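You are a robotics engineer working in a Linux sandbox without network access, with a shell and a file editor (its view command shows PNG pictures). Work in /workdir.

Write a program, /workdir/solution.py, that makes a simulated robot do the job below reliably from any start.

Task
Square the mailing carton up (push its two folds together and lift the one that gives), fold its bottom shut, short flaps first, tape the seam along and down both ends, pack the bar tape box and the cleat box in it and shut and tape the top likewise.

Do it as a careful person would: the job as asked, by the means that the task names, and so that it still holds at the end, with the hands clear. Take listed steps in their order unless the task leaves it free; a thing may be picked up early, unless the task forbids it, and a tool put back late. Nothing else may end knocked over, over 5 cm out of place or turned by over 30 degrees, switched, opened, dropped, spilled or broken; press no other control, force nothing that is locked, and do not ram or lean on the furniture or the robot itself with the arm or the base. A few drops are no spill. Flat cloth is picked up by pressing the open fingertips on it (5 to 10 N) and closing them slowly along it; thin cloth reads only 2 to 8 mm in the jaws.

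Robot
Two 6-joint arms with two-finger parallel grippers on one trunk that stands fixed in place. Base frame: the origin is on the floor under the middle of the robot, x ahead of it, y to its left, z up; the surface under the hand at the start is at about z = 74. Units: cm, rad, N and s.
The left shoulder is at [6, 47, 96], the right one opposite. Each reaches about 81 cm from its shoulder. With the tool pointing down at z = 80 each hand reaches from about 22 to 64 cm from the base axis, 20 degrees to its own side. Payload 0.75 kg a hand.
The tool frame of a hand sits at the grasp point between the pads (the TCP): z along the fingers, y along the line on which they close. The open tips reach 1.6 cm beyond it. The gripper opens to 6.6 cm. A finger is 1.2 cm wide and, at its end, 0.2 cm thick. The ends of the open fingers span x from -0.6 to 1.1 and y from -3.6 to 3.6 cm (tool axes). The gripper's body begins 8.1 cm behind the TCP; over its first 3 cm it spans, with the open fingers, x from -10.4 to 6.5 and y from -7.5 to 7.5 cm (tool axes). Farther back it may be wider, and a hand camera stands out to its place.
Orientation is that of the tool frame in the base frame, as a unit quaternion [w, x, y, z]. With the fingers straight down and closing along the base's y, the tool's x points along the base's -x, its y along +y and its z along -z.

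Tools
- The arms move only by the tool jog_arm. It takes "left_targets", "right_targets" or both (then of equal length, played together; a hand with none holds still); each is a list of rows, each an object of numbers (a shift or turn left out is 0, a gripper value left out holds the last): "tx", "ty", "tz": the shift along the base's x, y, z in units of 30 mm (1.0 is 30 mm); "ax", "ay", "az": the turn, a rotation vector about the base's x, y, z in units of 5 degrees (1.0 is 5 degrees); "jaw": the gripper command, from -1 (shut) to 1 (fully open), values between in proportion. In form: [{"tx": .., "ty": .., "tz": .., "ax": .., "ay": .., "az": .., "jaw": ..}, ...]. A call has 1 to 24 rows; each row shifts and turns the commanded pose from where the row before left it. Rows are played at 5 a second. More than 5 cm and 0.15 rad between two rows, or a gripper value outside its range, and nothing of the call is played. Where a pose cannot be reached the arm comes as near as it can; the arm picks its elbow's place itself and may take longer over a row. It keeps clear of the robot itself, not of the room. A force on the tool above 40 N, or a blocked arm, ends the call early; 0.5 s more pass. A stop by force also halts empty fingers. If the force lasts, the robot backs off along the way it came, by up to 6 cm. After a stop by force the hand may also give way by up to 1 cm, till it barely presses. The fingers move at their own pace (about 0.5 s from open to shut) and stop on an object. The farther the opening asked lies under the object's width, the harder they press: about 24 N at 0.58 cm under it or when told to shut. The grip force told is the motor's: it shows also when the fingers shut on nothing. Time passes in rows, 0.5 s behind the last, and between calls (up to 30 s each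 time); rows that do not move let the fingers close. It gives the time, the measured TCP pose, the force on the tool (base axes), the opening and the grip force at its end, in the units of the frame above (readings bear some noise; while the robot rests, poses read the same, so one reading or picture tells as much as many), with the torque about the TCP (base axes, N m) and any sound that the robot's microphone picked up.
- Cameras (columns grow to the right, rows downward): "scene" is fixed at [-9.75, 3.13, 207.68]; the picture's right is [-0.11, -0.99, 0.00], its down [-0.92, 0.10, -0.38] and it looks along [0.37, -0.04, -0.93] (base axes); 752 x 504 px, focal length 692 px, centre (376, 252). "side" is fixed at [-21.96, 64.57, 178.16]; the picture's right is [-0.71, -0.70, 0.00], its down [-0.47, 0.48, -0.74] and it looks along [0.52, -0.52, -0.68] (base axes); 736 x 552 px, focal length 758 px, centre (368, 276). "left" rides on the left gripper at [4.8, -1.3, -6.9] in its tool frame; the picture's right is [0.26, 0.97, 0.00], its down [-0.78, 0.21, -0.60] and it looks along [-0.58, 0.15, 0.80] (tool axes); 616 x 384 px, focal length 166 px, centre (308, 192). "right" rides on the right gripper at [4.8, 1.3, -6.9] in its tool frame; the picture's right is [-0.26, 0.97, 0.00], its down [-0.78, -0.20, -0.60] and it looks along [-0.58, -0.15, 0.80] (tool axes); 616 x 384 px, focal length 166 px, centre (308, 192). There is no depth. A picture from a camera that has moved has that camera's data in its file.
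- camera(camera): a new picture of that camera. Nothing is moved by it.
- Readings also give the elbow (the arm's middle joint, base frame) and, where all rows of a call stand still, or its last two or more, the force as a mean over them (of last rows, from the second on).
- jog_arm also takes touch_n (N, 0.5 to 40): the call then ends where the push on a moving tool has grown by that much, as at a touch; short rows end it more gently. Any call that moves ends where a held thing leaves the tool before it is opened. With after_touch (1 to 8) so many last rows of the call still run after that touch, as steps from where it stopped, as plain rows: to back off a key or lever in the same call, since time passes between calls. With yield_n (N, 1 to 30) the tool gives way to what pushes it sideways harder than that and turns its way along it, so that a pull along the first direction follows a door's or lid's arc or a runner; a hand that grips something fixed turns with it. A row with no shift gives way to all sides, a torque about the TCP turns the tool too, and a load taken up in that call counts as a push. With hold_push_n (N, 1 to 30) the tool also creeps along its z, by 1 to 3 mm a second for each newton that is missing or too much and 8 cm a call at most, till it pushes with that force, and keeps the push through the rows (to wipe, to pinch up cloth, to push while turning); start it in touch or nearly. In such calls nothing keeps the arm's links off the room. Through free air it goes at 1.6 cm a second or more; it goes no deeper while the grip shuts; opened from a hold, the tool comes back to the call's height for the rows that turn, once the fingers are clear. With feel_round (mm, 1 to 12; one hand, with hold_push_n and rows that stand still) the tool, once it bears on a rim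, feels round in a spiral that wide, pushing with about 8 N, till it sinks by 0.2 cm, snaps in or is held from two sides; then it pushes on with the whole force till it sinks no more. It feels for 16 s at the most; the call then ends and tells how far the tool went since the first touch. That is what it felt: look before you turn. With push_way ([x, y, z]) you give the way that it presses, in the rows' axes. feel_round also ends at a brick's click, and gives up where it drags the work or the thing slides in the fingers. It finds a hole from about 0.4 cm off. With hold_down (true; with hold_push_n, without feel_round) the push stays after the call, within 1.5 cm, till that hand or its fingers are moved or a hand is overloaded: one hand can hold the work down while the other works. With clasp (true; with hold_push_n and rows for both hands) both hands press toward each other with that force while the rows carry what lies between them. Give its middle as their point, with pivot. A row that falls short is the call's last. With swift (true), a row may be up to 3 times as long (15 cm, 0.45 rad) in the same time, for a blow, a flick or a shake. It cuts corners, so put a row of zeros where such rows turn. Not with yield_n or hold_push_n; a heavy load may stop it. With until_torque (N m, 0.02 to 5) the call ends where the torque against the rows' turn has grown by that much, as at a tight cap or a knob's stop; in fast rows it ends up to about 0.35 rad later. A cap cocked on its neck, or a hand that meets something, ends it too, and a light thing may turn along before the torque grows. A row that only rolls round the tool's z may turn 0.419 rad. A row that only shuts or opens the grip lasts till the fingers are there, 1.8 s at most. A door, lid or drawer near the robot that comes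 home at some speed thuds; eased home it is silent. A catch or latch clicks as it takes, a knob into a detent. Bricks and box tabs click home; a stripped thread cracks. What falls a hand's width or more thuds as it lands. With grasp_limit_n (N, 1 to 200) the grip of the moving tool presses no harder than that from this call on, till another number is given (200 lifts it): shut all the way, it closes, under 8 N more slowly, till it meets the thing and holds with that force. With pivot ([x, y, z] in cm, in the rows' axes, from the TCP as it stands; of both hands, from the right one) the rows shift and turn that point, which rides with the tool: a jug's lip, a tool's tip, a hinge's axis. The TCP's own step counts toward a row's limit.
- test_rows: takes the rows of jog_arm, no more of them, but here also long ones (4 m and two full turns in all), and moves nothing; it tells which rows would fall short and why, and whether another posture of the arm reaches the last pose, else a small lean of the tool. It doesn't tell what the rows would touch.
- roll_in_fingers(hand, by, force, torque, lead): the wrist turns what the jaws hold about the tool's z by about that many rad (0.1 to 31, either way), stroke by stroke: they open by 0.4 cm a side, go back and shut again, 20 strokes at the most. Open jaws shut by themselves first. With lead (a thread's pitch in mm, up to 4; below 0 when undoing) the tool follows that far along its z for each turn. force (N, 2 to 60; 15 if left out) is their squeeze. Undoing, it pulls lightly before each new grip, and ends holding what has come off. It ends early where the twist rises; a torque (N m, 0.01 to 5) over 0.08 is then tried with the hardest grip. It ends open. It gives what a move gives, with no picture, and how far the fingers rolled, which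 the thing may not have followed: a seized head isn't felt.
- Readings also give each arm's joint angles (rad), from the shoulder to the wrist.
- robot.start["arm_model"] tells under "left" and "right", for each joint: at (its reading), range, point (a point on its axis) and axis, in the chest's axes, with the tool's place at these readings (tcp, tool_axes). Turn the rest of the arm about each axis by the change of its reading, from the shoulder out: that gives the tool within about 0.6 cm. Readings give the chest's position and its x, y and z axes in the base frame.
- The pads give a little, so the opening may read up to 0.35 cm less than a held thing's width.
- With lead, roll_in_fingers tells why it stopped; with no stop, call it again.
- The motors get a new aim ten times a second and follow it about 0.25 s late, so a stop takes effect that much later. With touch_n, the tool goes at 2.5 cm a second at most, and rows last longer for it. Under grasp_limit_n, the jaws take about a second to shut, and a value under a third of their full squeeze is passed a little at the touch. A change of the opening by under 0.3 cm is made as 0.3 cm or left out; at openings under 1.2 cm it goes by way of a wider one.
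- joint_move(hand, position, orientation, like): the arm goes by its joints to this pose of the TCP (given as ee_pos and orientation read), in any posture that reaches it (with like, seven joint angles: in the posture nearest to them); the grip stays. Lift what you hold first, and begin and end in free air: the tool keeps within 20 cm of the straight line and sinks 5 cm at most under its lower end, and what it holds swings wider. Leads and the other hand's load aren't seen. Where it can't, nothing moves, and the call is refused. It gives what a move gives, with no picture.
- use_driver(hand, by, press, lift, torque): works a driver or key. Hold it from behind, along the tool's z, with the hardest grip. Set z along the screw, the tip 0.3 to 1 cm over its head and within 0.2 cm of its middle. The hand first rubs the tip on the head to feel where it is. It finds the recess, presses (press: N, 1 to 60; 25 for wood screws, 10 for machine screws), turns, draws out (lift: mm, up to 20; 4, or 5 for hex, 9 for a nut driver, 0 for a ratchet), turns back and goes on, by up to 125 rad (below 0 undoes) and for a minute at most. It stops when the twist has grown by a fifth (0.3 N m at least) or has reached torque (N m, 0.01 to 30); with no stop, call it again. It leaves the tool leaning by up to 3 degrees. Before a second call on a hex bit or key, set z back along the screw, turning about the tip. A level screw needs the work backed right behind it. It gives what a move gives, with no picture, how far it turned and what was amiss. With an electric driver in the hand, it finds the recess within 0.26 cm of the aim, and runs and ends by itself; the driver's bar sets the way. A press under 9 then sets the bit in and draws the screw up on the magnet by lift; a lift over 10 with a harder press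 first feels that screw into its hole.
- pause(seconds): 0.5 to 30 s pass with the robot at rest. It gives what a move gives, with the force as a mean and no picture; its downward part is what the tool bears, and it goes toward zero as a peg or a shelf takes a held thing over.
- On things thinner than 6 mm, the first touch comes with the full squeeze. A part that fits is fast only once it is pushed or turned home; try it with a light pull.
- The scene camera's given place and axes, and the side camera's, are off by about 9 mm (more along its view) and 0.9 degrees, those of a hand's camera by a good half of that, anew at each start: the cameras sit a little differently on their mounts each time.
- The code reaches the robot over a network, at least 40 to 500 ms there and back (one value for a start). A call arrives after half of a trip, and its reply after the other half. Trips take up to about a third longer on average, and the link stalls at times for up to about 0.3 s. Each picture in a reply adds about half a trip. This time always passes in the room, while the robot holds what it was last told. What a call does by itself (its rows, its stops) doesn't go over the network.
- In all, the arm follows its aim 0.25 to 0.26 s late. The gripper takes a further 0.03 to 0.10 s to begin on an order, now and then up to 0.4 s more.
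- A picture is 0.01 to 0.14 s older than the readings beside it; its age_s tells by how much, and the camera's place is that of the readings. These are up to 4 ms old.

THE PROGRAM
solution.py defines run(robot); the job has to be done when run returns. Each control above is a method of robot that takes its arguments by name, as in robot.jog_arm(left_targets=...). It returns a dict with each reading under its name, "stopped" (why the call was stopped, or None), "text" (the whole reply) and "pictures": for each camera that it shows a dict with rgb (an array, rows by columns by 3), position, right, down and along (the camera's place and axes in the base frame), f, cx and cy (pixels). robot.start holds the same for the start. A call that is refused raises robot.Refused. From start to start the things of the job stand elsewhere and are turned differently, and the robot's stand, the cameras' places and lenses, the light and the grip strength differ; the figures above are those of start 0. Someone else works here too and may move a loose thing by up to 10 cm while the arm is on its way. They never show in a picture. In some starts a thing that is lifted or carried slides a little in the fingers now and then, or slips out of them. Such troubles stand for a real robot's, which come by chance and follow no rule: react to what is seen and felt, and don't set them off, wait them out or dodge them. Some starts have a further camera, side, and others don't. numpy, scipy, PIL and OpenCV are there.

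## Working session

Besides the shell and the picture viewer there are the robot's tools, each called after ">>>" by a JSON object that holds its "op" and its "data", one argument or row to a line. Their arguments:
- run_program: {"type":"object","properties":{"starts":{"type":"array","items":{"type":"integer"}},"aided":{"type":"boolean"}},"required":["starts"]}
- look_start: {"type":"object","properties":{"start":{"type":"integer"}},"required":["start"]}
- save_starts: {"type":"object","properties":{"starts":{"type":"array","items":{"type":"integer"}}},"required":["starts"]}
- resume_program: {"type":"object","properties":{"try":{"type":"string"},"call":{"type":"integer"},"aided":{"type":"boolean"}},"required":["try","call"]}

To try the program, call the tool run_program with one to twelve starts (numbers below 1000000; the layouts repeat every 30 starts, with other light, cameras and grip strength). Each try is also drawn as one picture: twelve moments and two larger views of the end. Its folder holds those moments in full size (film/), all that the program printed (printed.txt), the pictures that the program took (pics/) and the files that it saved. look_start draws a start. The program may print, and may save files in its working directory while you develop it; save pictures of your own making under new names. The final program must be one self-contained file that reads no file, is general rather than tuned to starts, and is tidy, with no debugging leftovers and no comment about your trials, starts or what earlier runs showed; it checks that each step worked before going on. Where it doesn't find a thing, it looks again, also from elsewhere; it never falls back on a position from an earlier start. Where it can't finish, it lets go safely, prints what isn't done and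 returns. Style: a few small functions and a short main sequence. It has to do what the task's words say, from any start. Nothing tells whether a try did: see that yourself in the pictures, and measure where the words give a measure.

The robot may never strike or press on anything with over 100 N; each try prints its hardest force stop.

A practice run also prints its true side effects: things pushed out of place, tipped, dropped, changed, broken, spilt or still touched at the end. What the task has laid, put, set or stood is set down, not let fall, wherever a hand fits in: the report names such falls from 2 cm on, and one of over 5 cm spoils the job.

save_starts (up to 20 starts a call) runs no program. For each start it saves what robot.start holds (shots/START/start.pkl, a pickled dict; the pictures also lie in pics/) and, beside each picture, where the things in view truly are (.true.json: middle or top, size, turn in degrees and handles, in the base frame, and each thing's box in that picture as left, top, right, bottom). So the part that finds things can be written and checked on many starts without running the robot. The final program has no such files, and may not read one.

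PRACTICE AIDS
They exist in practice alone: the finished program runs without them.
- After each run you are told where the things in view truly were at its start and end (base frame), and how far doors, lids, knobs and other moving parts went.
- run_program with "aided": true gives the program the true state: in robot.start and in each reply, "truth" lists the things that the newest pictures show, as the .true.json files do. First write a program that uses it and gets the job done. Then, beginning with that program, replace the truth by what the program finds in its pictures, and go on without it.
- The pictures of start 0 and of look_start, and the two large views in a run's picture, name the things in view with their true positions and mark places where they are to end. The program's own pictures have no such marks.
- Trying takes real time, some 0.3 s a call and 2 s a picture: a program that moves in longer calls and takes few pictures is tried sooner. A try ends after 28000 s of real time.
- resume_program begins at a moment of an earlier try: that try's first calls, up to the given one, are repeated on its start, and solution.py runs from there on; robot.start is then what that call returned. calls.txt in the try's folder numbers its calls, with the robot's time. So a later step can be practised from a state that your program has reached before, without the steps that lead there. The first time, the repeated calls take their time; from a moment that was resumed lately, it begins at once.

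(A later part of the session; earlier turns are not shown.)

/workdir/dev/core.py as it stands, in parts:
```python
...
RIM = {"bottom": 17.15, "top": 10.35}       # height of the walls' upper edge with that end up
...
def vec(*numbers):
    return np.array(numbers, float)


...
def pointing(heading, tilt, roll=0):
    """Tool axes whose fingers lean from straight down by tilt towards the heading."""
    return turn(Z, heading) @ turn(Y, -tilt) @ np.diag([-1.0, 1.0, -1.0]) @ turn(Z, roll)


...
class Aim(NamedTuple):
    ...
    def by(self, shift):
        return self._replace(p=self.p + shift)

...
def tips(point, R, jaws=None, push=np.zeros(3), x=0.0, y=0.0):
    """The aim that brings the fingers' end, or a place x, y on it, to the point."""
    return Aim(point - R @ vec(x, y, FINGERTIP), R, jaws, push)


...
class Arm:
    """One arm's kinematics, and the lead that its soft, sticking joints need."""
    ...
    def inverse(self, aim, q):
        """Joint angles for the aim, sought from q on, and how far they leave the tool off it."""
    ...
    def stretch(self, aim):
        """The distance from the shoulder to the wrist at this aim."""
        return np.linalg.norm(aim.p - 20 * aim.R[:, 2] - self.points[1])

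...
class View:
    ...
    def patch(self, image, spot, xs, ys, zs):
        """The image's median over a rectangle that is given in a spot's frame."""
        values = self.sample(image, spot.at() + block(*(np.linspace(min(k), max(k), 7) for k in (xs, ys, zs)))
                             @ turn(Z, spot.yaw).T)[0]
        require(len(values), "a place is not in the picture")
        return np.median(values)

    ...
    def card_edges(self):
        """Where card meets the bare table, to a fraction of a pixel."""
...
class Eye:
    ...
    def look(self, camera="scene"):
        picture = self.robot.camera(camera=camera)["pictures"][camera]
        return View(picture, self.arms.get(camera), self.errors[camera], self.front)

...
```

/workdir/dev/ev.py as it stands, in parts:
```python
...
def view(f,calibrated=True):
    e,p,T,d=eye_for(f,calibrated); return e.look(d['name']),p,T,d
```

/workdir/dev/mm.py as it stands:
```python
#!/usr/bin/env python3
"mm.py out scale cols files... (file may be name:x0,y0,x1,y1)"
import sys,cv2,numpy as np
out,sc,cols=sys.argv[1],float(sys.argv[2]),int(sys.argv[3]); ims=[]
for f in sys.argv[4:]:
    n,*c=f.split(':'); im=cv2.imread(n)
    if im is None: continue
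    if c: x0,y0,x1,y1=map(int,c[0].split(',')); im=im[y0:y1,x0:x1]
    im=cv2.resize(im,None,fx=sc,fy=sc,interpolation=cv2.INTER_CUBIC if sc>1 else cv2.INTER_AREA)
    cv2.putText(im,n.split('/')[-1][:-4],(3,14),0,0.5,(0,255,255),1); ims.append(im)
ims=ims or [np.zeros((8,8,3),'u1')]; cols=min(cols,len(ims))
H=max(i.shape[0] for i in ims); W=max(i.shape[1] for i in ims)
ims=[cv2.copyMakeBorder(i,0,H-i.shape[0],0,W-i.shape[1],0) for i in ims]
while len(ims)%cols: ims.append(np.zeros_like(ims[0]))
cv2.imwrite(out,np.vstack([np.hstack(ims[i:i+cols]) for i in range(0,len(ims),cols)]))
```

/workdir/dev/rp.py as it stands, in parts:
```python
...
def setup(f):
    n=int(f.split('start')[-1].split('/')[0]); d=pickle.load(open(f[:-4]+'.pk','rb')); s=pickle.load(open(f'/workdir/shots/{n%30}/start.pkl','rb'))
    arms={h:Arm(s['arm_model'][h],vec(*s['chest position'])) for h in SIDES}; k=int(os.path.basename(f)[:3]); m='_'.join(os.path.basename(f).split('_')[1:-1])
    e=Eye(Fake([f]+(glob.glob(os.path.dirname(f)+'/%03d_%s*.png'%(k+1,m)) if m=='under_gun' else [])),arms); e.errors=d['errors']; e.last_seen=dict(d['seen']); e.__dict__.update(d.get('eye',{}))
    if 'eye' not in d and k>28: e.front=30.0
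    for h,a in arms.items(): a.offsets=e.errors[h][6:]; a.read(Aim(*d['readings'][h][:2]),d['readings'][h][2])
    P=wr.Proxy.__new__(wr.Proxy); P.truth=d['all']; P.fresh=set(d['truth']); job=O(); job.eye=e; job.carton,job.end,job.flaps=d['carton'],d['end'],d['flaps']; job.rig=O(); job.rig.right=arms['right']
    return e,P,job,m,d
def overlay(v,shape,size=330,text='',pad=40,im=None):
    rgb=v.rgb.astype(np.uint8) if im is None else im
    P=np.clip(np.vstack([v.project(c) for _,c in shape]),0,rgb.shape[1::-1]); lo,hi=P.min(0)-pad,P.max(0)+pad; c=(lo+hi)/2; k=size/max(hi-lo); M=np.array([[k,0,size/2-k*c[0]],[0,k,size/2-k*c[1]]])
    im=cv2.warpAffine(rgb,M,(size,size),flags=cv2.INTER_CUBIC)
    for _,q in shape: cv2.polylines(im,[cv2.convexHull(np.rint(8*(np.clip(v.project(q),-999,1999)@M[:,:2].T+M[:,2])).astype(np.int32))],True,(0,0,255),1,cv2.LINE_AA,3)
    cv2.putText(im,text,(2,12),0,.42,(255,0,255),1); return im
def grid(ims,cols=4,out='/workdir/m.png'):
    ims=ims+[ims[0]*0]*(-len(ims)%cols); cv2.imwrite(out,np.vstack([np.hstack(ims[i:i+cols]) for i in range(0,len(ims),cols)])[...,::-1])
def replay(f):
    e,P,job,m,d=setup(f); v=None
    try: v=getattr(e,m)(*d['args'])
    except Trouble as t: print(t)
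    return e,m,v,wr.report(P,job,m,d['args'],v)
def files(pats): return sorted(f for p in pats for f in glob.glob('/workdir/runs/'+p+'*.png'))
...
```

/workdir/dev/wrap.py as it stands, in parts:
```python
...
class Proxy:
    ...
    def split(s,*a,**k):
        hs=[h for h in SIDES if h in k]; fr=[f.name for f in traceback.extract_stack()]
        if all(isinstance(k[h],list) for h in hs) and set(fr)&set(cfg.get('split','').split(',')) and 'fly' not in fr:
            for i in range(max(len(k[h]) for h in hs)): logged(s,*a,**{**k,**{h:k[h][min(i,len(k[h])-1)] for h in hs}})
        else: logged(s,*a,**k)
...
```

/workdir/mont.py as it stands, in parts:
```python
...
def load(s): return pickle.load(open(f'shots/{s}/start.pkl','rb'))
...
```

```bash
cd /workdir && sed -n 1,45p runs/117_start8/log.txt | cut -c1-170; sed -n '/#5[0-9]/p;/#6[0-2]/p' runs/117_start8/moves.txt | cut -c1-170; ls runs/117_start8/*.png | xargs -n1 basename | sed -n 18,34p | tr '\n' ' '; cd runs; python3 ../dev/mm.py ../m.png 0.7 3 117_start0/244_taped_scene.png 117_start4/*_taped_scene.png 117_start6/138_lying_scene.png 117_start6/036*png
```

```text
== survey 0 t 0.0 real 0
   2 flat q0.87 (36.9,-14.9,-96.1) e(0.9,0.5,-1.1)
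   26 unmoved True 1.01,0.87 (-0.0,-0.1,0.0)
   27 calibrate 0.87,0.83,0.94,0.83,0.93,0.94,0.93,0.91,0.72,0.72,0.74 flat(-0.9,-0.3,1.0) (-0.2,0.4,-0.2,0.2,0.8,2.6) (-0.5,-0.2,-0.2,2.2,0.5,-2.2)
   28 find_front 20.5
   29 thing s tap q0.74 (43.1,-58.1,18.5) e(-0.0,0.4,-3.5)
   31 thing r tap q0.54 (43.3,-58.4,22.4) e(0.2,0.1,0.4)
   32 thing s bar q0.74 (46.8,7.1,-89.5) e(-0.2,0.1,0.5)
   33 thing s cle q0.81 (33.7,11.0,89.7) e(0.1,0.1,-1.3)
== clear 34 t 96.4 real 132
   36 thing l cle q0.71 (33.7,11.1,90.8) e(0.1,0.2,-0.2)
   38 thing l cle q0.72 (33.7,11.1,91.0) e(0.1,0.2,0.0)
   47 thing l cle q0.73 (35.7,28.1,89.1) e(0.0,0.2,0.1)
   49 thing l bar q0.71 (46.5,7.2,-90.1) e(-0.5,0.2,-0.1)
   51 thing l bar q0.17 NONE true(52.5,9.0,-89.0)
  SHORT 53 left  row 4 (row 4: the arm is stretched; short by 1.2 cm and 0.0 rad)
   54 thing s bar q0.39 (53.7,9.5,-87.2) e(-0.0,0.1,1.8)
   56 thing l bar q0.53 (53.3,9.8,-89.8) e(-0.4,0.4,-0.8)
   58 thing l bar q0.63 (53.3,9.7,-88.6) e(-0.4,0.3,0.4)
   60 thing l bar q0.72 (53.4,9.8,-88.4) e(-0.3,0.4,0.6)
  SHORT 61 left  row 6 (row 6: joint 2 at its end (1 is at the shoulder); short by 0.5 cm and 0.07 rad)
  TROUBLE 62 [('clear_table', 889), ('take_box', 869), ('require', 42)]
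clear: the bar tape box is not in the hand
  SHORT 69 left  row 7 (row 7: the arm is stretched; short by 1.0 cm and 0.0 rad)
  SHORT 71 left  row 1 (row 1: the arm is stretched; short by 1.0 cm and 0.052 rad)
   72 thing l bar q0.75 (51.3,10.0,-87.8) e(-0.2,0.1,0.2)
  SHORT 73 left  row 1 (row 1: the arm is stretched; short by 2.1 cm and 0.017 rad)
  SHORT 74 left  row 1 (row 1: the arm is stretched; short by 1.2 cm and 0.07 rad)
   75 thing l bar q0.75 (51.3,10.1,-88.0) e(-0.2,0.2,-0.0)
  SHORT 76 left  row 1 (row 1: the arm is stretched; short by 1.5 cm and 0.07 rad)
   77 thing l bar q0.75 (51.3,10.0,-87.8) e(-0.2,0.1,0.2)
  SHORT 78 left  row 2 (row 2: the arm is stretched; short by 0.5 cm and 0.017 rad)
  TROUBLE 79 [('clear_table', 889), ('take_box', 869), ('require', 42)]
clear: the bar tape box is not in the hand
  SHORT 83 left  row 1 (row 1: the arm is stretched; short by 2.6 cm and 0.017 rad)
  SHORT 86 left  row 1 (row 1: the arm is stretched; short by 0.9 cm and 0.0 rad)
  SHORT 88 left  row 1 (row 1: the arm is stretched; short by 0.9 cm and 0.07 rad)
   89 thing l bar q0.77 (51.3,10.1,-88.2) e(-0.2,0.2,-0.2)
  SHORT 90 left  row 1 (row 1: the arm is stretched; short by 1.3 cm and 0.07 rad)
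   91 thing l bar q0.77 (51.2,10.1,-88.1) e(-0.3,0.2,-0.1)
  SHORT 92 left  row 1 (row 1: the arm is stretched; short by 0.3 cm and 0.017 rad)
  TROUBLE 93 [('clear_table', 889), ('take_box', 869), ('require', 42)]
clear: the bar tape box is not in the hand
  SHORT 97 left  row 1 (row 1: the arm is stretched; short by 2.5 cm and 0.017 rad)
  SHORT 100 left  row 1 (row 1: the arm is stretched; short by 0.8 cm and 0.0 rad)
#50 reach_for:814 L [46.6  7.2 84.3] d[0.1 0.  0.1] F[-11.  13.  -1.] T[-0.06 -0.05 -0.07] w6.6
#52 reach_for:817 L [46.7  7.2 91.9] d[ 0.1 -0.1 -0.4] F[-6.  8. -3.] T[-0.05 -0.02 -0.06] w6.6
#53 reach_for:809 L [ 46.9   9.8 100.8] d[ 16.9 -30.2  -2.2] F[-7.  6. -1.] T[-0.04 -0.06  0.04] w6.6
#55 seek:799 L [46.3 15.6 98.5] d[ 0.2  0.2 -0.8] F[ 9. -8.  1.] T[ 0.06  0.12 -0.1 ] w6.6
#57 reach_for:814 L [53.1 11.5 90.4] d[-0.2 -0.2  0.5] F[ 1. -1.  4.] T[0.07 0.08 0.08] w6.6
#59 reach_for:814 L [52.9 10.9 83.5] d[-0.3  0.2 -0.6] F[-10.   4.   2.] T[ 0.03 -0.06  0.1 ] w6.6
#61 take_box:868 L [53.6  9.9 81.1] d[ 0.2 -0.3  2. ] F[-14.   8.  10.] T[-0.08 -0.37  0.04] w6.57
#62 take_box:869 L [53.5  9.9 80.6] d[ 0.2 -0.3  1.4] F[-8.  4.  6.] T[-0.14 -0.14  0.02] w0.0
033_thing_scene.png 036_thing_left.png 038_thing_left.png 047_thing_left.png 049_thing_left.png 051_thing_left.png 054_thing_scene.png 056_thing_left.png 058_thing_left.png 060_thing_left.png 063_trouble_scene.png 072_thing_left.png 075_thing_left.png 077_thing_left.png 080_trouble_scene.png 089_thing_left.png 091_thing_left.png 
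```

View /workdir/m.png

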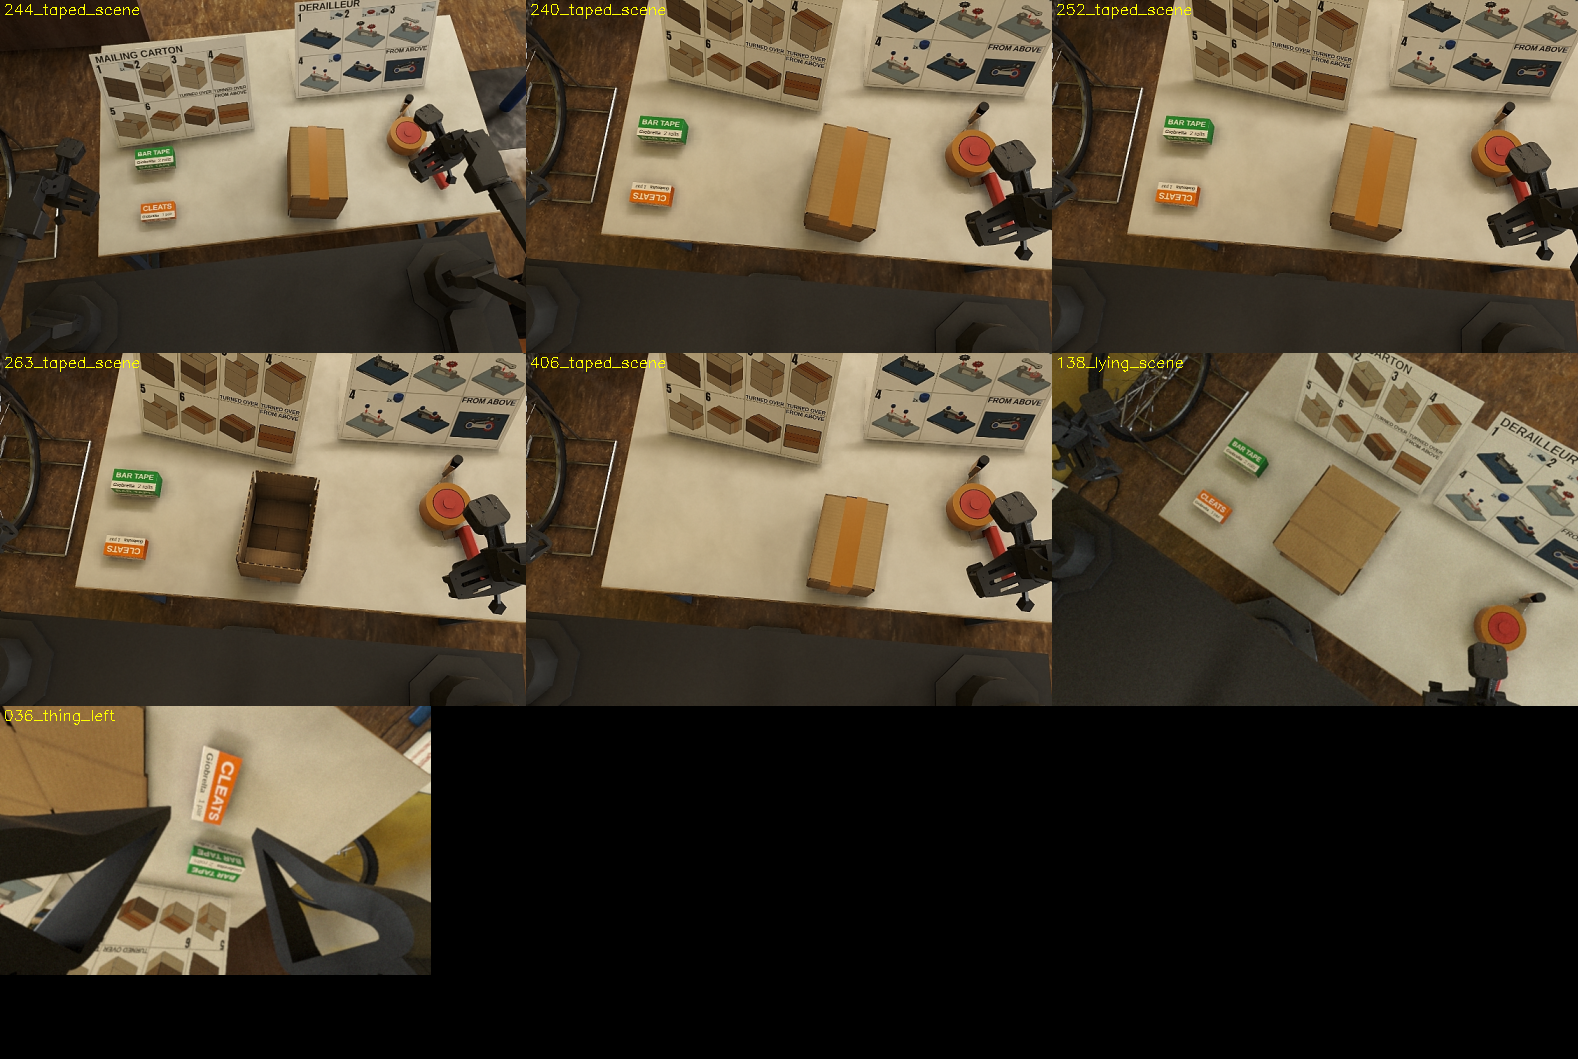

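```bash
cd /workdir && cat dev/rp.py | head -40; cat dev/all.py; cat > /tmp/a.py <<'E'
import sys; sys.path.insert(0,'/workdir/dev')
from core import *
import pickle,glob
np.set_printoptions(precision=2,suppress=True,linewidth=200)
st=pickle.load(open(glob.glob('/workdir/shots/8/start.pkl')[0],'rb'))
arm=Arm(st['arm_model']['left'],vec(*st['chest position']))
print(arm.limits.T, arm.points)
q=arm.rest
for tilt in (5,10,15,20,25,30):
    for h in (0,5,11):
        aim=tips(vec(53.4,9.8,77.6),pointing(-88.4,tilt)); aim=aim.by(h*(Z-aim.R[:,2])/2)
        g,e=arm.inverse(aim,q); print(tilt,h,'%.1f'%arm.stretch(aim),g,'%.2f'%e)
E
python3 /tmp/a.py; grep -n "out of reach" -r runs/117_start8/calls.txt | head -3; grep -l SHORT runs/1[01]*/log.txt | head -20; sed -n 50,64p runs/117_start8/calls.txt | cut -c1-200
```

```text
"replay of saved Eye calls: rp.py [-v] glob... (prints the result and the error; -v draws m.png)"
import sys,os,glob,pickle,cv2,time; sys.path.insert(0,'/workdir/dev'); os.system('/workdir/dev/build')
import numpy as np,core,wrap as wr
from core import *
class Fake:
    Refused=Exception
    def __init__(s,fs): s.fs=list(fs)
    def camera(s,camera):
        f=s.fs.pop(0) if len(s.fs)>1 else s.fs[0]; d=pickle.load(open(f[:-4]+'.pk','rb')); return {'pictures':{camera:dict(d['cam'],rgb=cv2.imread(f)[...,::-1].copy())}}
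class O: pass
def setup(f):
    n=int(f.split('start')[-1].split('/')[0]); d=pickle.load(open(f[:-4]+'.pk','rb')); s=pickle.load(open(f'/workdir/shots/{n%30}/start.pkl','rb'))
    arms={h:Arm(s['arm_model'][h],vec(*s['chest position'])) for h in SIDES}; k=int(os.path.basename(f)[:3]); m='_'.join(os.path.basename(f).split('_')[1:-1])
    e=Eye(Fake([f]+(glob.glob(os.path.dirname(f)+'/%03d_%s*.png'%(k+1,m)) if m=='under_gun' else [])),arms); e.errors=d['errors']; e.last_seen=dict(d['seen']); e.__dict__.update(d.get('eye',{}))
    if 'eye' not in d and k>28: e.front=30.0
    for h,a in arms.items(): a.offsets=e.errors[h][6:]; a.read(Aim(*d['readings'][h][:2]),d['readings'][h][2])
    P=wr.Proxy.__new__(wr.Proxy); P.truth=d['all']; P.fresh=set(d['truth']); job=O(); job.eye=e; job.carton,job.end,job.flaps=d['carton'],d['end'],d['flaps']; job.rig=O(); job.rig.right=arms['right']
    return e,P,job,m,d
def overlay(v,shape,size=330,text='',pad=40,im=None):
    rgb=v.rgb.astype(np.uint8) if im is None else im
    P=np.clip(np.vstack([v.project(c) for _,c in shape]),0,rgb.shape[1::-1]); lo,hi=P.min(0)-pad,P.max(0)+pad; c=(lo+hi)/2; k=size/max(hi-lo); M=np.array([[k,0,size/2-k*c[0]],[0,k,size/2-k*c[1]]])
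    im=cv2.warpAffine(rgb,M,(size,size),flags=cv2.INTER_CUBIC)
    for _,q in shape: cv2.polylines(im,[cv2.convexHull(np.rint(8*(np.clip(v.project(q),-999,1999)@M[:,:2].T+M[:,2])).astype(np.int32))],True,(0,0,255),1,cv2.LINE_AA,3)
    cv2.putText(im,text,(2,12),0,.42,(255,0,255),1); return im
def grid(ims,cols=4,out='/workdir/m.png'):
    ims=ims+[ims[0]*0]*(-len(ims)%cols); cv2.imwrite(out,np.vstack([np.hstack(ims[i:i+cols]) for i in range(0,len(ims),cols)])[...,::-1])
def replay(f):
    e,P,job,m,d=setup(f); v=None
    try: v=getattr(e,m)(*d['args'])
    except Trouble as t: print(t)
    return e,m,v,wr.report(P,job,m,d['args'],v)
def files(pats): return sorted(f for p in pats for f in glob.glob('/workdir/runs/'+p+'*.png'))
if __name__=='__main__':
    ims=[]
    for f in files([a for a in sys.argv[1:] if a[0]!='-']):
        m='_'.join(os.path.basename(f).split('_')[1:-1])
        if not hasattr(Eye,m) or (m=='under_gun' and 'right' in f): continue
        t=time.time(); e,m,v,text=replay(f); tag=f.split('/')[-2][:3]+'/'+os.path.basename(f)[:-4]; print(tag,text,'%.1fs'%(time.time()-t))
        if '-v' in sys.argv and isinstance(getattr(e,'debug',None),tuple) and isinstance(e.debug[0],View): ims.append(overlay(*e.debug[:2],text=tag))
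    if ims: grid(ims)
"replays many calls in parallel: all.py METHOD glob..."
import sys; from rp import *; from multiprocessing import Pool
def one(f):
    try: return f.split('/')[-2]+'/'+os.path.basename(f)[:3]+' '+replay(f)[3]
    except Exception as e: return f+' '+repr(e)[:50]
if __name__=='__main__':
    fs=[f for f in files([a+'*/*_'+sys.argv[1]+'_' for a in sys.argv[2:]]) if not('under_gun' in f and 'right' in f)]
    with Pool(os.cpu_count()) as p: print('\n'.join(p.map(one,fs,1)))
[[-3.05 -1.82  0.03 -3.05 -1.83 -3.05]
 [ 3.05  1.22  3.11  3.05  2.2   3.05]] [[  6.01  47.    91.18]
 [  6.01  47.    95.99]
 [ 19.78  58.17 120.92]
 [ 35.04  70.55 117.19]
 [ 42.67  76.74 115.33]
 [ 42.36  76.55 104.86]]
5 0 59.1 [ 0.64  1.11  0.63  0.07  1.35 -0.92] 0.00
5 5 59.5 [ 0.64  1.05  0.58  0.07  1.46 -0.91] 0.00
5 11 60.4 [ 0.63  1.07  0.35  0.07  1.68 -0.9 ] 0.01
10 0 58.0 [ 0.62  1.03  0.78  0.15  1.22 -0.97] 0.00
10 5 58.2 [ 0.61  0.96  0.76  0.14  1.32 -0.96] 0.00
10 11 59.0 [ 0.6   0.91  0.66  0.14  1.47 -0.95] 0.01
15 0 56.9 [ 0.59  0.98  0.9   0.24  1.12 -1.04] 0.00
15 5 56.9 [ 0.58  0.9   0.89  0.23  1.2  -1.03] 0.02
15 11 57.6 [ 0.57  0.83  0.83  0.22  1.34 -1.01] 0.02
20 0 55.8 [ 0.56  0.95  0.99  0.34  1.03 -1.13] 0.01
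20 5 55.8 [ 0.55  0.86  1.    0.32  1.11 -1.11] 0.01
20 11 56.2 [ 0.54  0.77  0.96  0.31  1.23 -1.09] 0.00
25 0 54.9 [ 0.54  0.92  1.07  0.45  0.96 -1.23] 0.01
25 5 54.6 [ 0.52  0.82  1.09  0.43  1.03 -1.21] 0.00
25 11 54.9 [ 0.5   0.73  1.07  0.41  1.15 -1.18] 0.00
30 0 54.0 [ 0.51  0.9   1.14  0.58  0.9  -1.35] 0.00
30 5 53.6 [ 0.49  0.8   1.17  0.55  0.97 -1.32] 0.00
30 11 53.7 [ 0.47  0.7   1.16  0.52  1.08 -1.28] 0.01
runs/104_start20/log.txt
runs/105_start20/log.txt
runs/117_start8/log.txt
50 129.1 s jog_arm
51 129.3 s camera
52 133.2 s jog_arm
53 134.8 s jog_arm
54 135.0 s camera
55 142.6 s jog_arm
56 142.7 s camera
57 148.0 s jog_arm
58 148.1 s camera
59 152.8 s jog_arm
60 153.0 s camera
61 157.9 s jog_arm
62 163.4 s jog_arm
63 163.6 s camera
64 165.3 s pause
```

```bash
cd /workdir && cat > /tmp/a.py <<'E'
import sys; sys.path.insert(0,'/workdir/dev')
from rp import *
ims=[]
for f in files(['117_start6/138_ly','117_start6/173_ly','117_start7/134_ly']):
    e,m,v,t=replay(f); print(t); view,shape=e.debug[:2]
    ev=np.dstack([np.clip(view.evidence['card'],0,1),np.clip(-view.evidence['card'],0,1)*.5,view.card*0])*255
    ev=ev.astype(np.uint8); 
    for x,y in view.card_edges(): ev[int(round(y)),int(round(x))]=(255,255,255)
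    ims+=[overlay(view,shape,500),overlay(view,shape,500,im=ev)]
grid(ims[0::2]+ims[1::2],3)
E
python3 /tmp/a.py; cat dev/dry.py | head -50
```

```text
q1.44 (46.8,-2.2,-92.2) e(0.3,2.7,-0.2) a79/89
#!/usr/bin/env python3
"kinematic dry run of the core: dry.py [start]"
import sys,os,pickle,json,glob; sys.path.insert(0,'/workdir/dev'); os.system('/workdir/dev/build')
import numpy as np,core
from core import *
np.set_printoptions(precision=2,suppress=True,linewidth=200)
class Fake:
    Refused=KeyError
    def __init__(s,n): s.start=pickle.load(open(f'/workdir/shots/{n}/start.pkl','rb')); s.r=dict(s.start); s.n=0; s.rows=0
    def jog_arm(s,**kw):
        r=s.r; s.n+=1
        for h,a in s.job.rig.arms.items():
            if h+'_targets' not in kw: continue
            p,R=a.command[:2]; q=a.q; s.rows+=len(kw[h+'_targets'])/(len([k for k in kw if 'targets' in k]))
            for w in kw[h+'_targets']:
                d=vec(*[w[k] for k in('tx','ty','tz')])*3; t=np.radians(vec(*[w[k] for k in('ax','ay','az')])*5)
                if np.linalg.norm(d)>5 or np.linalg.norm(t)>0.15: print('ROW TOO LONG',where(),d,t)
                p=p+d; R=exp(t)@R; q0=q; q,e=a.inverse(Aim(p,R),q)
                m=np.minimum(q-a.limits[:,0],a.limits[:,1]-q)
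                if e>0.3 or m[[0,1,3,4,5]].min()<0.04 or q[2]<0.25 or q[4]<0.17 or np.abs(q-q0).max()>0.6: s.warn[(where(),h)]=(p,q,round(e,1),round(np.abs(q-q0).max(),1))
            x=Rotation.from_matrix(R).as_quat(); r[h+'_ee_pos']=p; r[h+'_orientation']=[x[3],*x[:3]]; r[h+'_joint angles']=np.insert(q,2,0)
            if '-v' in sys.argv: print(where(),h[0],p,q)
        return r
    def pause(s,**k): return s.r
def where():
    import traceback
    f=[f for f in traceback.extract_stack() if f.filename.endswith('core.py') and f.name not in('fly','shift','grip','move','stand_back','roll','play','require','approach')][-1]; return f'{f.name}:{f.lineno}'
U=np.random.uniform
class Ideal:
    def __init__(s,n,job):
        s.job=job; s.T={t['name']:t for k in (0,n) for f in glob.glob(f'/workdir/shots/{k}/pics/*.true.json') for t in json.load(open(f))['things']}; s.n=n; s.errors={h:np.zeros(12) for h in SIDES}; s.k=0; s.first=set()
    def spot(s,n): t=s.T[n]; return Spot(*t['centre'][:2],t['yaw'])
    def find_front(s): s.front=FRONT[s.n]
    def thing(s,cam,n,g,reach): return s.spot('red '+n if n==GUN else n) if reach>15 else g
    def lying(s,cam,g):
        s.k+=1; return (g.moved(-7) if s.k==1 else Spot(g.x+U(-.7,.7),g.y+U(0,1.5),g.yaw+U(-4,4))),(2,12,75,90,90)[s.k-1]
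    def flat(s,cam,g,reach=0): return s.spot('mailing carton').moved(7) if reach else Spot(g.x+U(-1,1),g.y+U(-1,1),g.yaw+U(-5,5))
    def standing(s,cam,g,*a): return Spot(g.x+U(-1,1),g.y+U(-1,1),g.yaw+U(-3,3))
    def under_gun(s,g,*a): return g
    def held_gun(s): return gun_in_hand(*GUN_GRASP)
    def __getattr__(s,m): return lambda *a: True
FRONT={0: 25.75, 1: 30.5, 2: 25.25, 3: 23.125, 4: 24.75, 5: 27.4375, 6: 26.75, 7: 23.75, 8: 21.0, 9: 26.5, 10: 30.75, 11: 30.0, 12: 22, 13: 30.0, 14: 16.5, 15: 21.0, 16: 28.25, 17: 25.25, 18: 28.5, 19: 31.25, 20: 31.5, 21: 16.5, 22: 23.0, 23: 26.0, 24: 24.0, 25: 29.75, 26: 24.25, 27: 26.5, 28: 24.75, 29: 29.5}
def req(c,t):
    if not c and 'reach' in t: raise Trouble(t)
core.require=req; W={}
for n in [int(a) for a in sys.argv[1:] if a[0]!='-'] or [0]:
    np.random.seed(n); n%=30; F=Fake(n); F.warn={}; job=F.job=Job(F); job.eye=Ideal(n,job)
    job.rig.touch=lambda h,way,reach,*a:job.rig.arms[h].pose.p+way*1.5
    job.press_on_wall=lambda x,z,p:(job.roll((x+1.6*np.sign(x),z,p),(x-np.sign(x)*5,z,p)),x-np.sign(x)*5)[1]
    def patch(name,f):Traceback (most recent call last):
  File "/tmp/a.py", line 8, in <module>
    for x,y in view.card_edges(): ev[int(round(y)),int(round(x))]=(255,255,255)
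                                  ~~^^^^^^^^^^^^^^^^^^^^^^^^^^^^^
IndexError: index 752 is out of bounds for axis 1 with size 752
```

View /workdir/m.png

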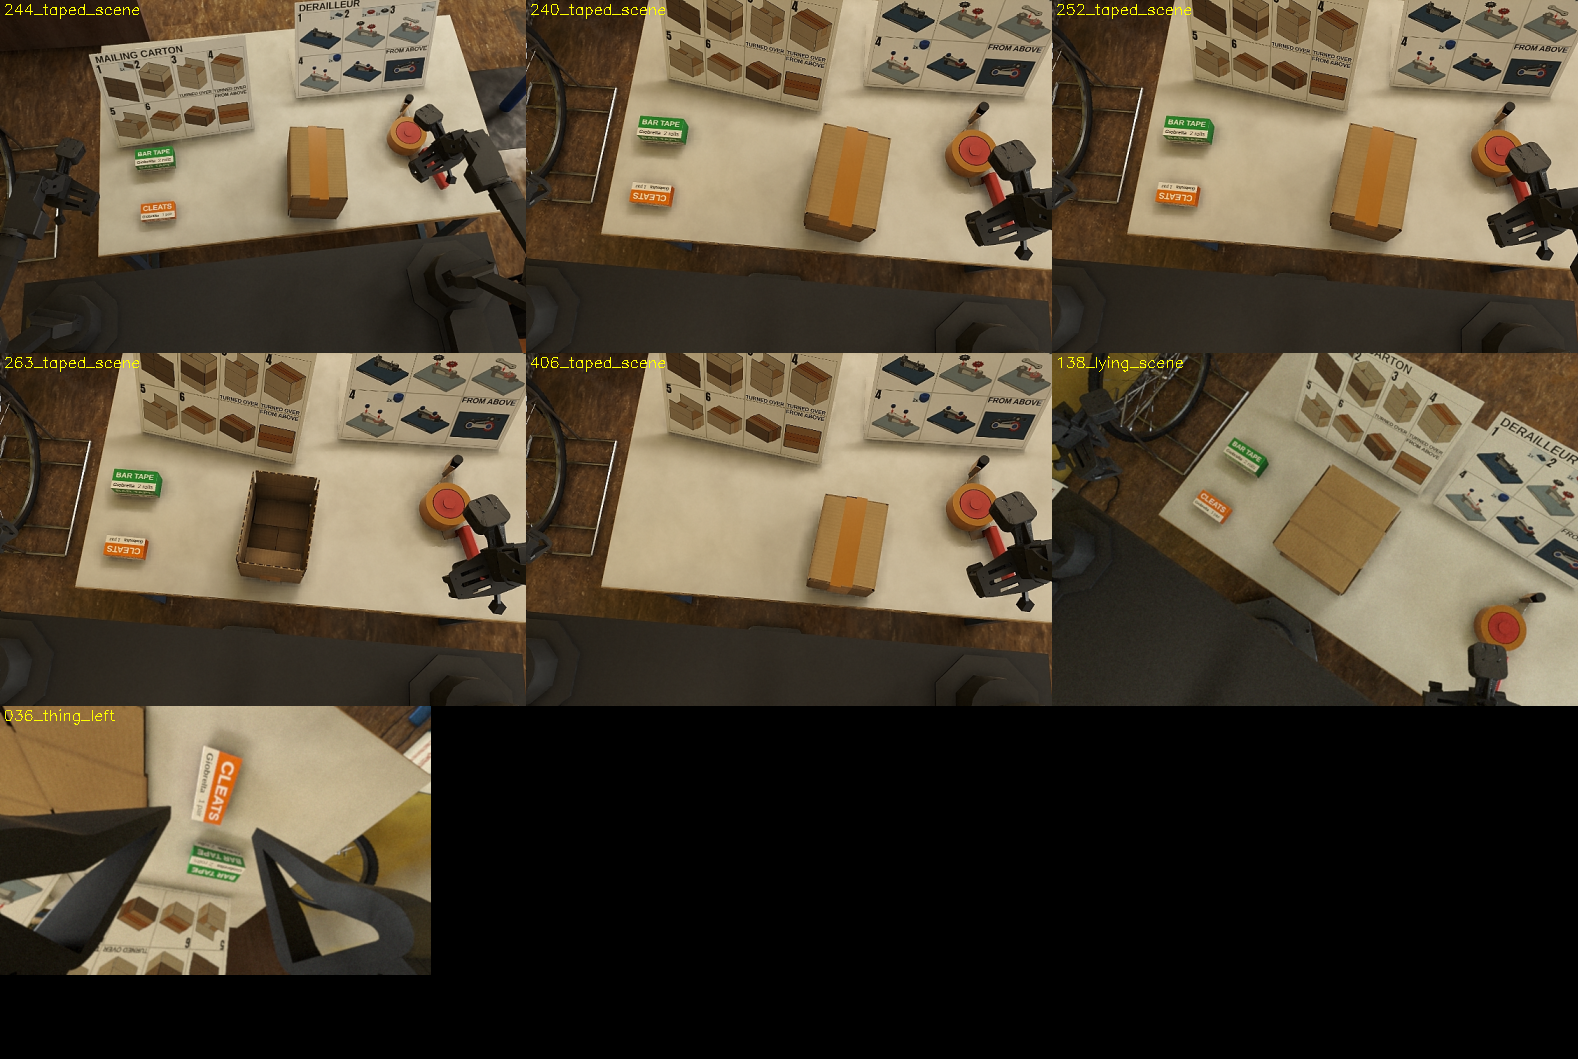

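```bash
cd /workdir && sed -i 's/ev\[int(round(y)),int(round(x))\]/ev[min(503,int(round(y))),min(751,int(round(x)))]/; s/,500/,420/g' /tmp/a.py && python3 /tmp/a.py
```

```text
q1.44 (46.8,-2.2,-92.2) e(0.3,2.7,-0.2) a79/89
q1.20 (48.5,-1.6,-91.7) e(0.2,3.0,-0.7) a80/92
q1.28 (47.5,-4.2,-92.6) e(-0.1,-0.2,-0.6) a90/88
```

View /workdir/m.png

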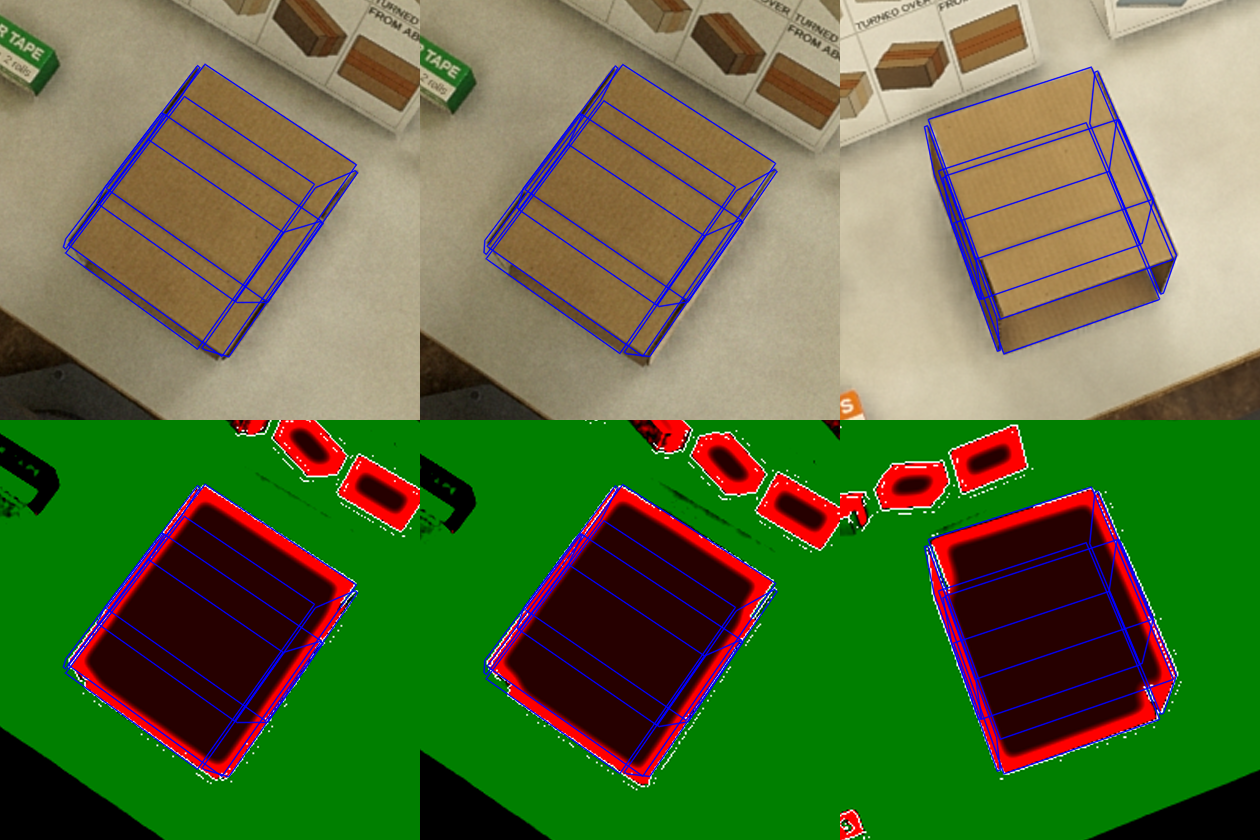

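```bash
cd /workdir && cat > /tmp/a.py <<'E'
import sys; sys.path.insert(0,'/workdir/dev')
from rp import *
np.set_printoptions(precision=2,suppress=True,linewidth=200)
seen=set()
for f in files(['1[01]*/*_taped_scene']):
    e,P,job,m,d=setup(f); cam,carton,places=d['args']
    if len(places)<5: continue
    view=e.look(cam); out=[]
    for im in (view.yellowness,view.redness,view.light):
        out.append(np.array([view.patch(im,carton,xs,(-1,1),zs)-max(view.patch(im,carton,xs,ys,zs) for ys in((-6,-4.5),(4.5,6))) for xs,zs in places]))
    key=(f.split('/')[-2].split('_')[1],out[0].mean()>.1)
    if key in seen: continue
    seen.add(key)
    print(f.split('/')[-2],os.path.basename(f)[:3],*out)
E
python3 /tmp/a.py
```

```text
106_start20 273 [0.53 0.57 0.61 0.62 0.64] [0.17 0.18 0.18 0.19 0.19] [0.01 0.01 0.02 0.01 0.03]
108_start13 260 [0.46 0.5  0.52 0.54 0.55] [0.2  0.21 0.21 0.21 0.21] [0.01 0.01 0.03 0.02 0.05]
108_start51 230 [0.46 0.53 0.57 0.6  0.61] [0.18 0.2  0.21 0.21 0.21] [0.02 0.02 0.03 0.02 0.03]
109_start9 242 [0.62 0.64 0.65 0.64 0.64] [0.18 0.17 0.18 0.17 0.18] [0.01 0.02 0.02 0.02 0.03]
109_start9 265 [-0.34 -0.32 -0.33 -0.34 -0.31] [-0.06 -0.09 -0.1  -0.11 -0.11] [ 0.08 -0.22 -0.17 -0.5  -0.62]
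110_start1 241 [0.57 0.57 0.53 0.5  0.46] [0.22 0.21 0.21 0.2  0.19] [0.01 0.01 0.03 0.03 0.06]
110_start1 264 [ 0.01 -0.08 -0.11 -0.09 -0.03] [ 0.03  0.01  0.02 -0.03  0.01] [0.28 0.29 0.26 0.12 0.23]
110_start2 248 [0.61 0.63 0.62 0.62 0.63] [0.19 0.19 0.19 0.19 0.19] [-0.01  0.    0.01  0.01  0.02]
110_start2 271 [-0.31 -0.27 -0.3  -0.32 -0.28] [-0.11 -0.11 -0.1  -0.11 -0.1 ] [-0.23 -0.24 -0.13 -0.55 -0.49]
110_start5 243 [0.58 0.59 0.57 0.58 0.55] [0.23 0.24 0.22 0.22 0.22] [0.02 0.02 0.04 0.03 0.05]
110_start5 266 [-0.26 -0.2  -0.26 -0.25 -0.34] [-0.02 -0.04 -0.05 -0.06 -0.06] [ 0.15  0.17  0.26  0.01 -0.06]
117_start0 244 [-0.01  0.12  0.22  0.31  0.38] [0.07 0.1  0.13 0.16 0.18] [0.09 0.06 0.06 0.05 0.06]
117_start3 247 [0.47 0.52 0.55 0.58 0.59] [0.2  0.21 0.21 0.22 0.22] [0.02 0.01 0.04 0.03 0.04]
117_start3 270 [-0.2  -0.31 -0.29 -0.3  -0.33] [-0.03 -0.1  -0.1  -0.11 -0.11] [ 0.14 -0.06 -0.06  0.04 -0.48]
117_start4 240 [0.19 0.32 0.42 0.48 0.53] [0.13 0.16 0.18 0.2  0.21] [0.05 0.04 0.05 0.03 0.04]
117_start4 263 [0.02 0.02 0.03 0.02 0.02] [ 0.01  0.01  0.03  0.02 -0.02] [0.07 0.19 0.21 0.15 0.4 ]
117_start6 292 [0.49 0.56 0.55 0.57 0.55] [0.22 0.23 0.23 0.23 0.22] [0.   0.01 0.03 0.02 0.05]
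117_start6 315 [ 0.07 -0.02  0.03  0.02 -0.04] [ 0.03  0.01  0.    0.   -0.  ] [ 0.13  0.13  0.08 -0.1   0.27]
117_start7 243 [0.41 0.48 0.52 0.55 0.58] [0.17 0.17 0.18 0.18 0.18] [0.01 0.02 0.03 0.02 0.04]
117_start7 266 [ 0.04 -0.23 -0.18 -0.19 -0.21] [ 0.01 -0.1  -0.07 -0.08 -0.08] [ 0.14 -0.11 -0.06  0.04 -0.14]
```

```bash
cd /workdir && cat > /tmp/a.py <<'E'
import sys; sys.path.insert(0,'/workdir/dev')
from rp import *
np.set_printoptions(precision=2,suppress=True,linewidth=200)
rows=[]
def g(view,carton,xs,zs): return [view.patch(im,carton,xs,(-1,1),zs)-max(view.patch(im,carton,xs,ys,zs) for ys in((-6,-4.5),(4.5,6))) for im in (view.yellowness,view.redness,view.light)]
top=[]
for f in files(['*/*_taped_right']):
    try:
        e,P,job,m,d=setup(f); cam,carton,places=d['args']; view=e.look(cam)
        rows.append(g(view,carton,*places[0])+[int(f.split('/')[-2][:3]),int(os.path.basename(f)[:3])])
        s=np.sign(places[0][0][0])
        for x in (9,7.5,6,4.5): top.append(g(view,carton,[s*x-.5,s*x+.5],[RIM[job.end]+.2])+[int(f.split('/')[-2][:3]),int(os.path.basename(f)[:3]),x])
    except Exception as x: pass
rows=np.array(rows); print(len(rows)); print(rows[np.argsort(rows[:,1])][:14])
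top=np.array(top); top=top[top[:,2]>0.06]; print(len(top)); print(top[np.argsort(top[:,0])][:40:2])
E
python3 /tmp/a.py
```

```text
44
[[  0.43   0.14   0.1  117.   253.  ]
 [  0.44   0.15   0.14 117.   436.  ]
 [  0.33   0.16   0.08 108.   441.  ]
 [  0.45   0.16   0.12 117.   412.  ]
 [  0.45   0.16   0.09 117.   246.  ]
 [  0.44   0.17   0.09 108.   236.  ]
 [  0.39   0.18   0.1  117.   414.  ]
 [  0.31   0.18   0.09 106.   484.  ]
 [  0.49   0.18   0.12 109.   442.  ]
 [  0.51   0.18   0.08 109.   248.  ]
 [  0.52   0.18   0.13 108.   431.  ]
 [  0.51   0.19   0.07 110.   254.  ]
 [  0.54   0.19   0.09 108.   266.  ]
 [  0.39   0.19   0.06 117.   249.  ]]
134
[[ -0.35  -0.1    0.24 108.   441.     4.5 ]
 [ -0.3   -0.07   0.26 108.   441.     7.5 ]
 [ -0.21  -0.03   0.22 110.   245.     9.  ]
 [ -0.21  -0.01   0.23 117.   242.     9.  ]
 [ -0.19  -0.     0.12 110.   420.     4.5 ]
 [ -0.19   0.02   0.16 117.   414.     6.  ]
 [ -0.16   0.01   0.2  108.   232.     9.  ]
 [ -0.12   0.03   0.16 117.   414.     7.5 ]
 [ -0.12   0.01   0.13 110.   412.     4.5 ]
 [ -0.1    0.03   0.16 117.   408.     9.  ]
 [ -0.09   0.04   0.14 110.   420.     6.  ]
 [ -0.08   0.04   0.16 117.   245.     9.  ]
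 [ -0.07   0.02   0.16 110.   412.     6.  ]
 [ -0.07   0.03   0.19 117.   294.     9.  ]
 [ -0.07   0.02   0.16 117.   464.     6.  ]
 [ -0.06   0.06   0.13 117.   414.     9.  ]
 [ -0.04   0.05   0.12 117.   432.     7.5 ]
 [ -0.04   0.04   0.11 109.   438.     9.  ]
 [ -0.02   0.04   0.16 110.   412.     7.5 ]
 [ -0.02   0.06   0.15 117.   460.     9.  ]]
```

```bash
cd /workdir && cat > /tmp/a.py <<'E'
import sys; sys.path.insert(0,'/workdir/dev')
from rp import *
np.set_printoptions(precision=2,suppress=True,linewidth=200)
seen=set()
for f in files(['1[01]*/*_taped_scene']):
    e,P,job,m,d=setup(f); cam,carton,places=d['args']
    if len(places)<5: continue
    view=e.look(cam); out=[]
    out=[np.array([min(view.patch(view.light,carton,xs,ys,zs) for ys in((-6,-4.5),(4.5,6))) for xs,zs in places])]
    im=view.light+view.redness
    out.append(np.array([view.patch(im,carton,xs,(-1,1),zs)-max(view.patch(im,carton,xs,ys,zs) for ys in((-6,-4.5),(4.5,6))) for xs,zs in places]))
    key=(f.split('/')[-2].split('_')[1],out[0].mean()>-.7)
    if key in seen: continue
    seen.add(key)
    print(f.split('/')[-2],os.path.basename(f)[:3],*out)
E
python3 /tmp/a.py
```

```text
106_start20 273 [-0.21 -0.21 -0.22 -0.22 -0.22] [0.19 0.2  0.21 0.2  0.22]
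108_start13 260 [-0.22 -0.22 -0.22 -0.22 -0.21] [0.23 0.23 0.25 0.24 0.27]
108_start51 230 [-0.2  -0.19 -0.21 -0.21 -0.2 ] [0.21 0.23 0.24 0.23 0.24]
109_start9 242 [-0.17 -0.17 -0.18 -0.18 -0.18] [0.19 0.2  0.21 0.2  0.21]
109_start9 265 [-1.2  -0.98 -1.   -0.98 -1.19] [ 0.07 -0.24 -0.19 -0.49 -0.64]
110_start1 241 [-0.23 -0.22 -0.23 -0.23 -0.22] [0.24 0.24 0.25 0.23 0.25]
110_start1 264 [-1.44 -1.3  -1.39 -1.44 -1.25] [0.32 0.28 0.3  0.13 0.26]
110_start2 248 [-0.24 -0.24 -0.25 -0.26 -0.26] [0.19 0.2  0.21 0.21 0.22]
110_start2 271 [-1.22 -1.03 -1.08 -1.11 -1.3 ] [-0.34 -0.3  -0.23 -0.54 -0.49]
110_start5 243 [-0.23 -0.22 -0.23 -0.23 -0.23] [0.26 0.27 0.28 0.27 0.28]
110_start5 266 [-1.43 -1.15 -1.22 -1.15 -1.41] [ 0.2   0.15  0.22  0.04 -0.07]
117_start0 244 [-0.24 -0.23 -0.25 -0.26 -0.27] [0.17 0.18 0.21 0.22 0.25]
117_start3 247 [-0.21 -0.21 -0.23 -0.23 -0.26] [0.22 0.23 0.25 0.25 0.27]
117_start3 270 [-1.32 -1.12 -1.12 -1.13 -1.3 ] [ 0.14 -0.16 -0.06  0.02 -0.45]
117_start4 240 [-0.22 -0.22 -0.24 -0.24 -0.24] [0.19 0.2  0.24 0.24 0.26]
117_start4 263 [-1.15 -1.71 -1.32 -1.47 -0.95] [0.1  0.24 0.25 0.17 0.41]
117_start6 292 [-0.26 -0.24 -0.25 -0.25 -0.26] [0.24 0.25 0.27 0.26 0.28]
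117_start6 315 [-1.24 -1.31 -1.14 -1.14 -1.32] [ 0.16  0.17  0.07 -0.06  0.3 ]
117_start7 243 [-0.2  -0.19 -0.2  -0.2  -0.19] [0.18 0.2  0.22 0.21 0.23]
117_start7 266 [-0.87 -1.08 -0.98 -1.   -1.15] [ 0.16 -0.2  -0.06  0.03 -0.13]
```

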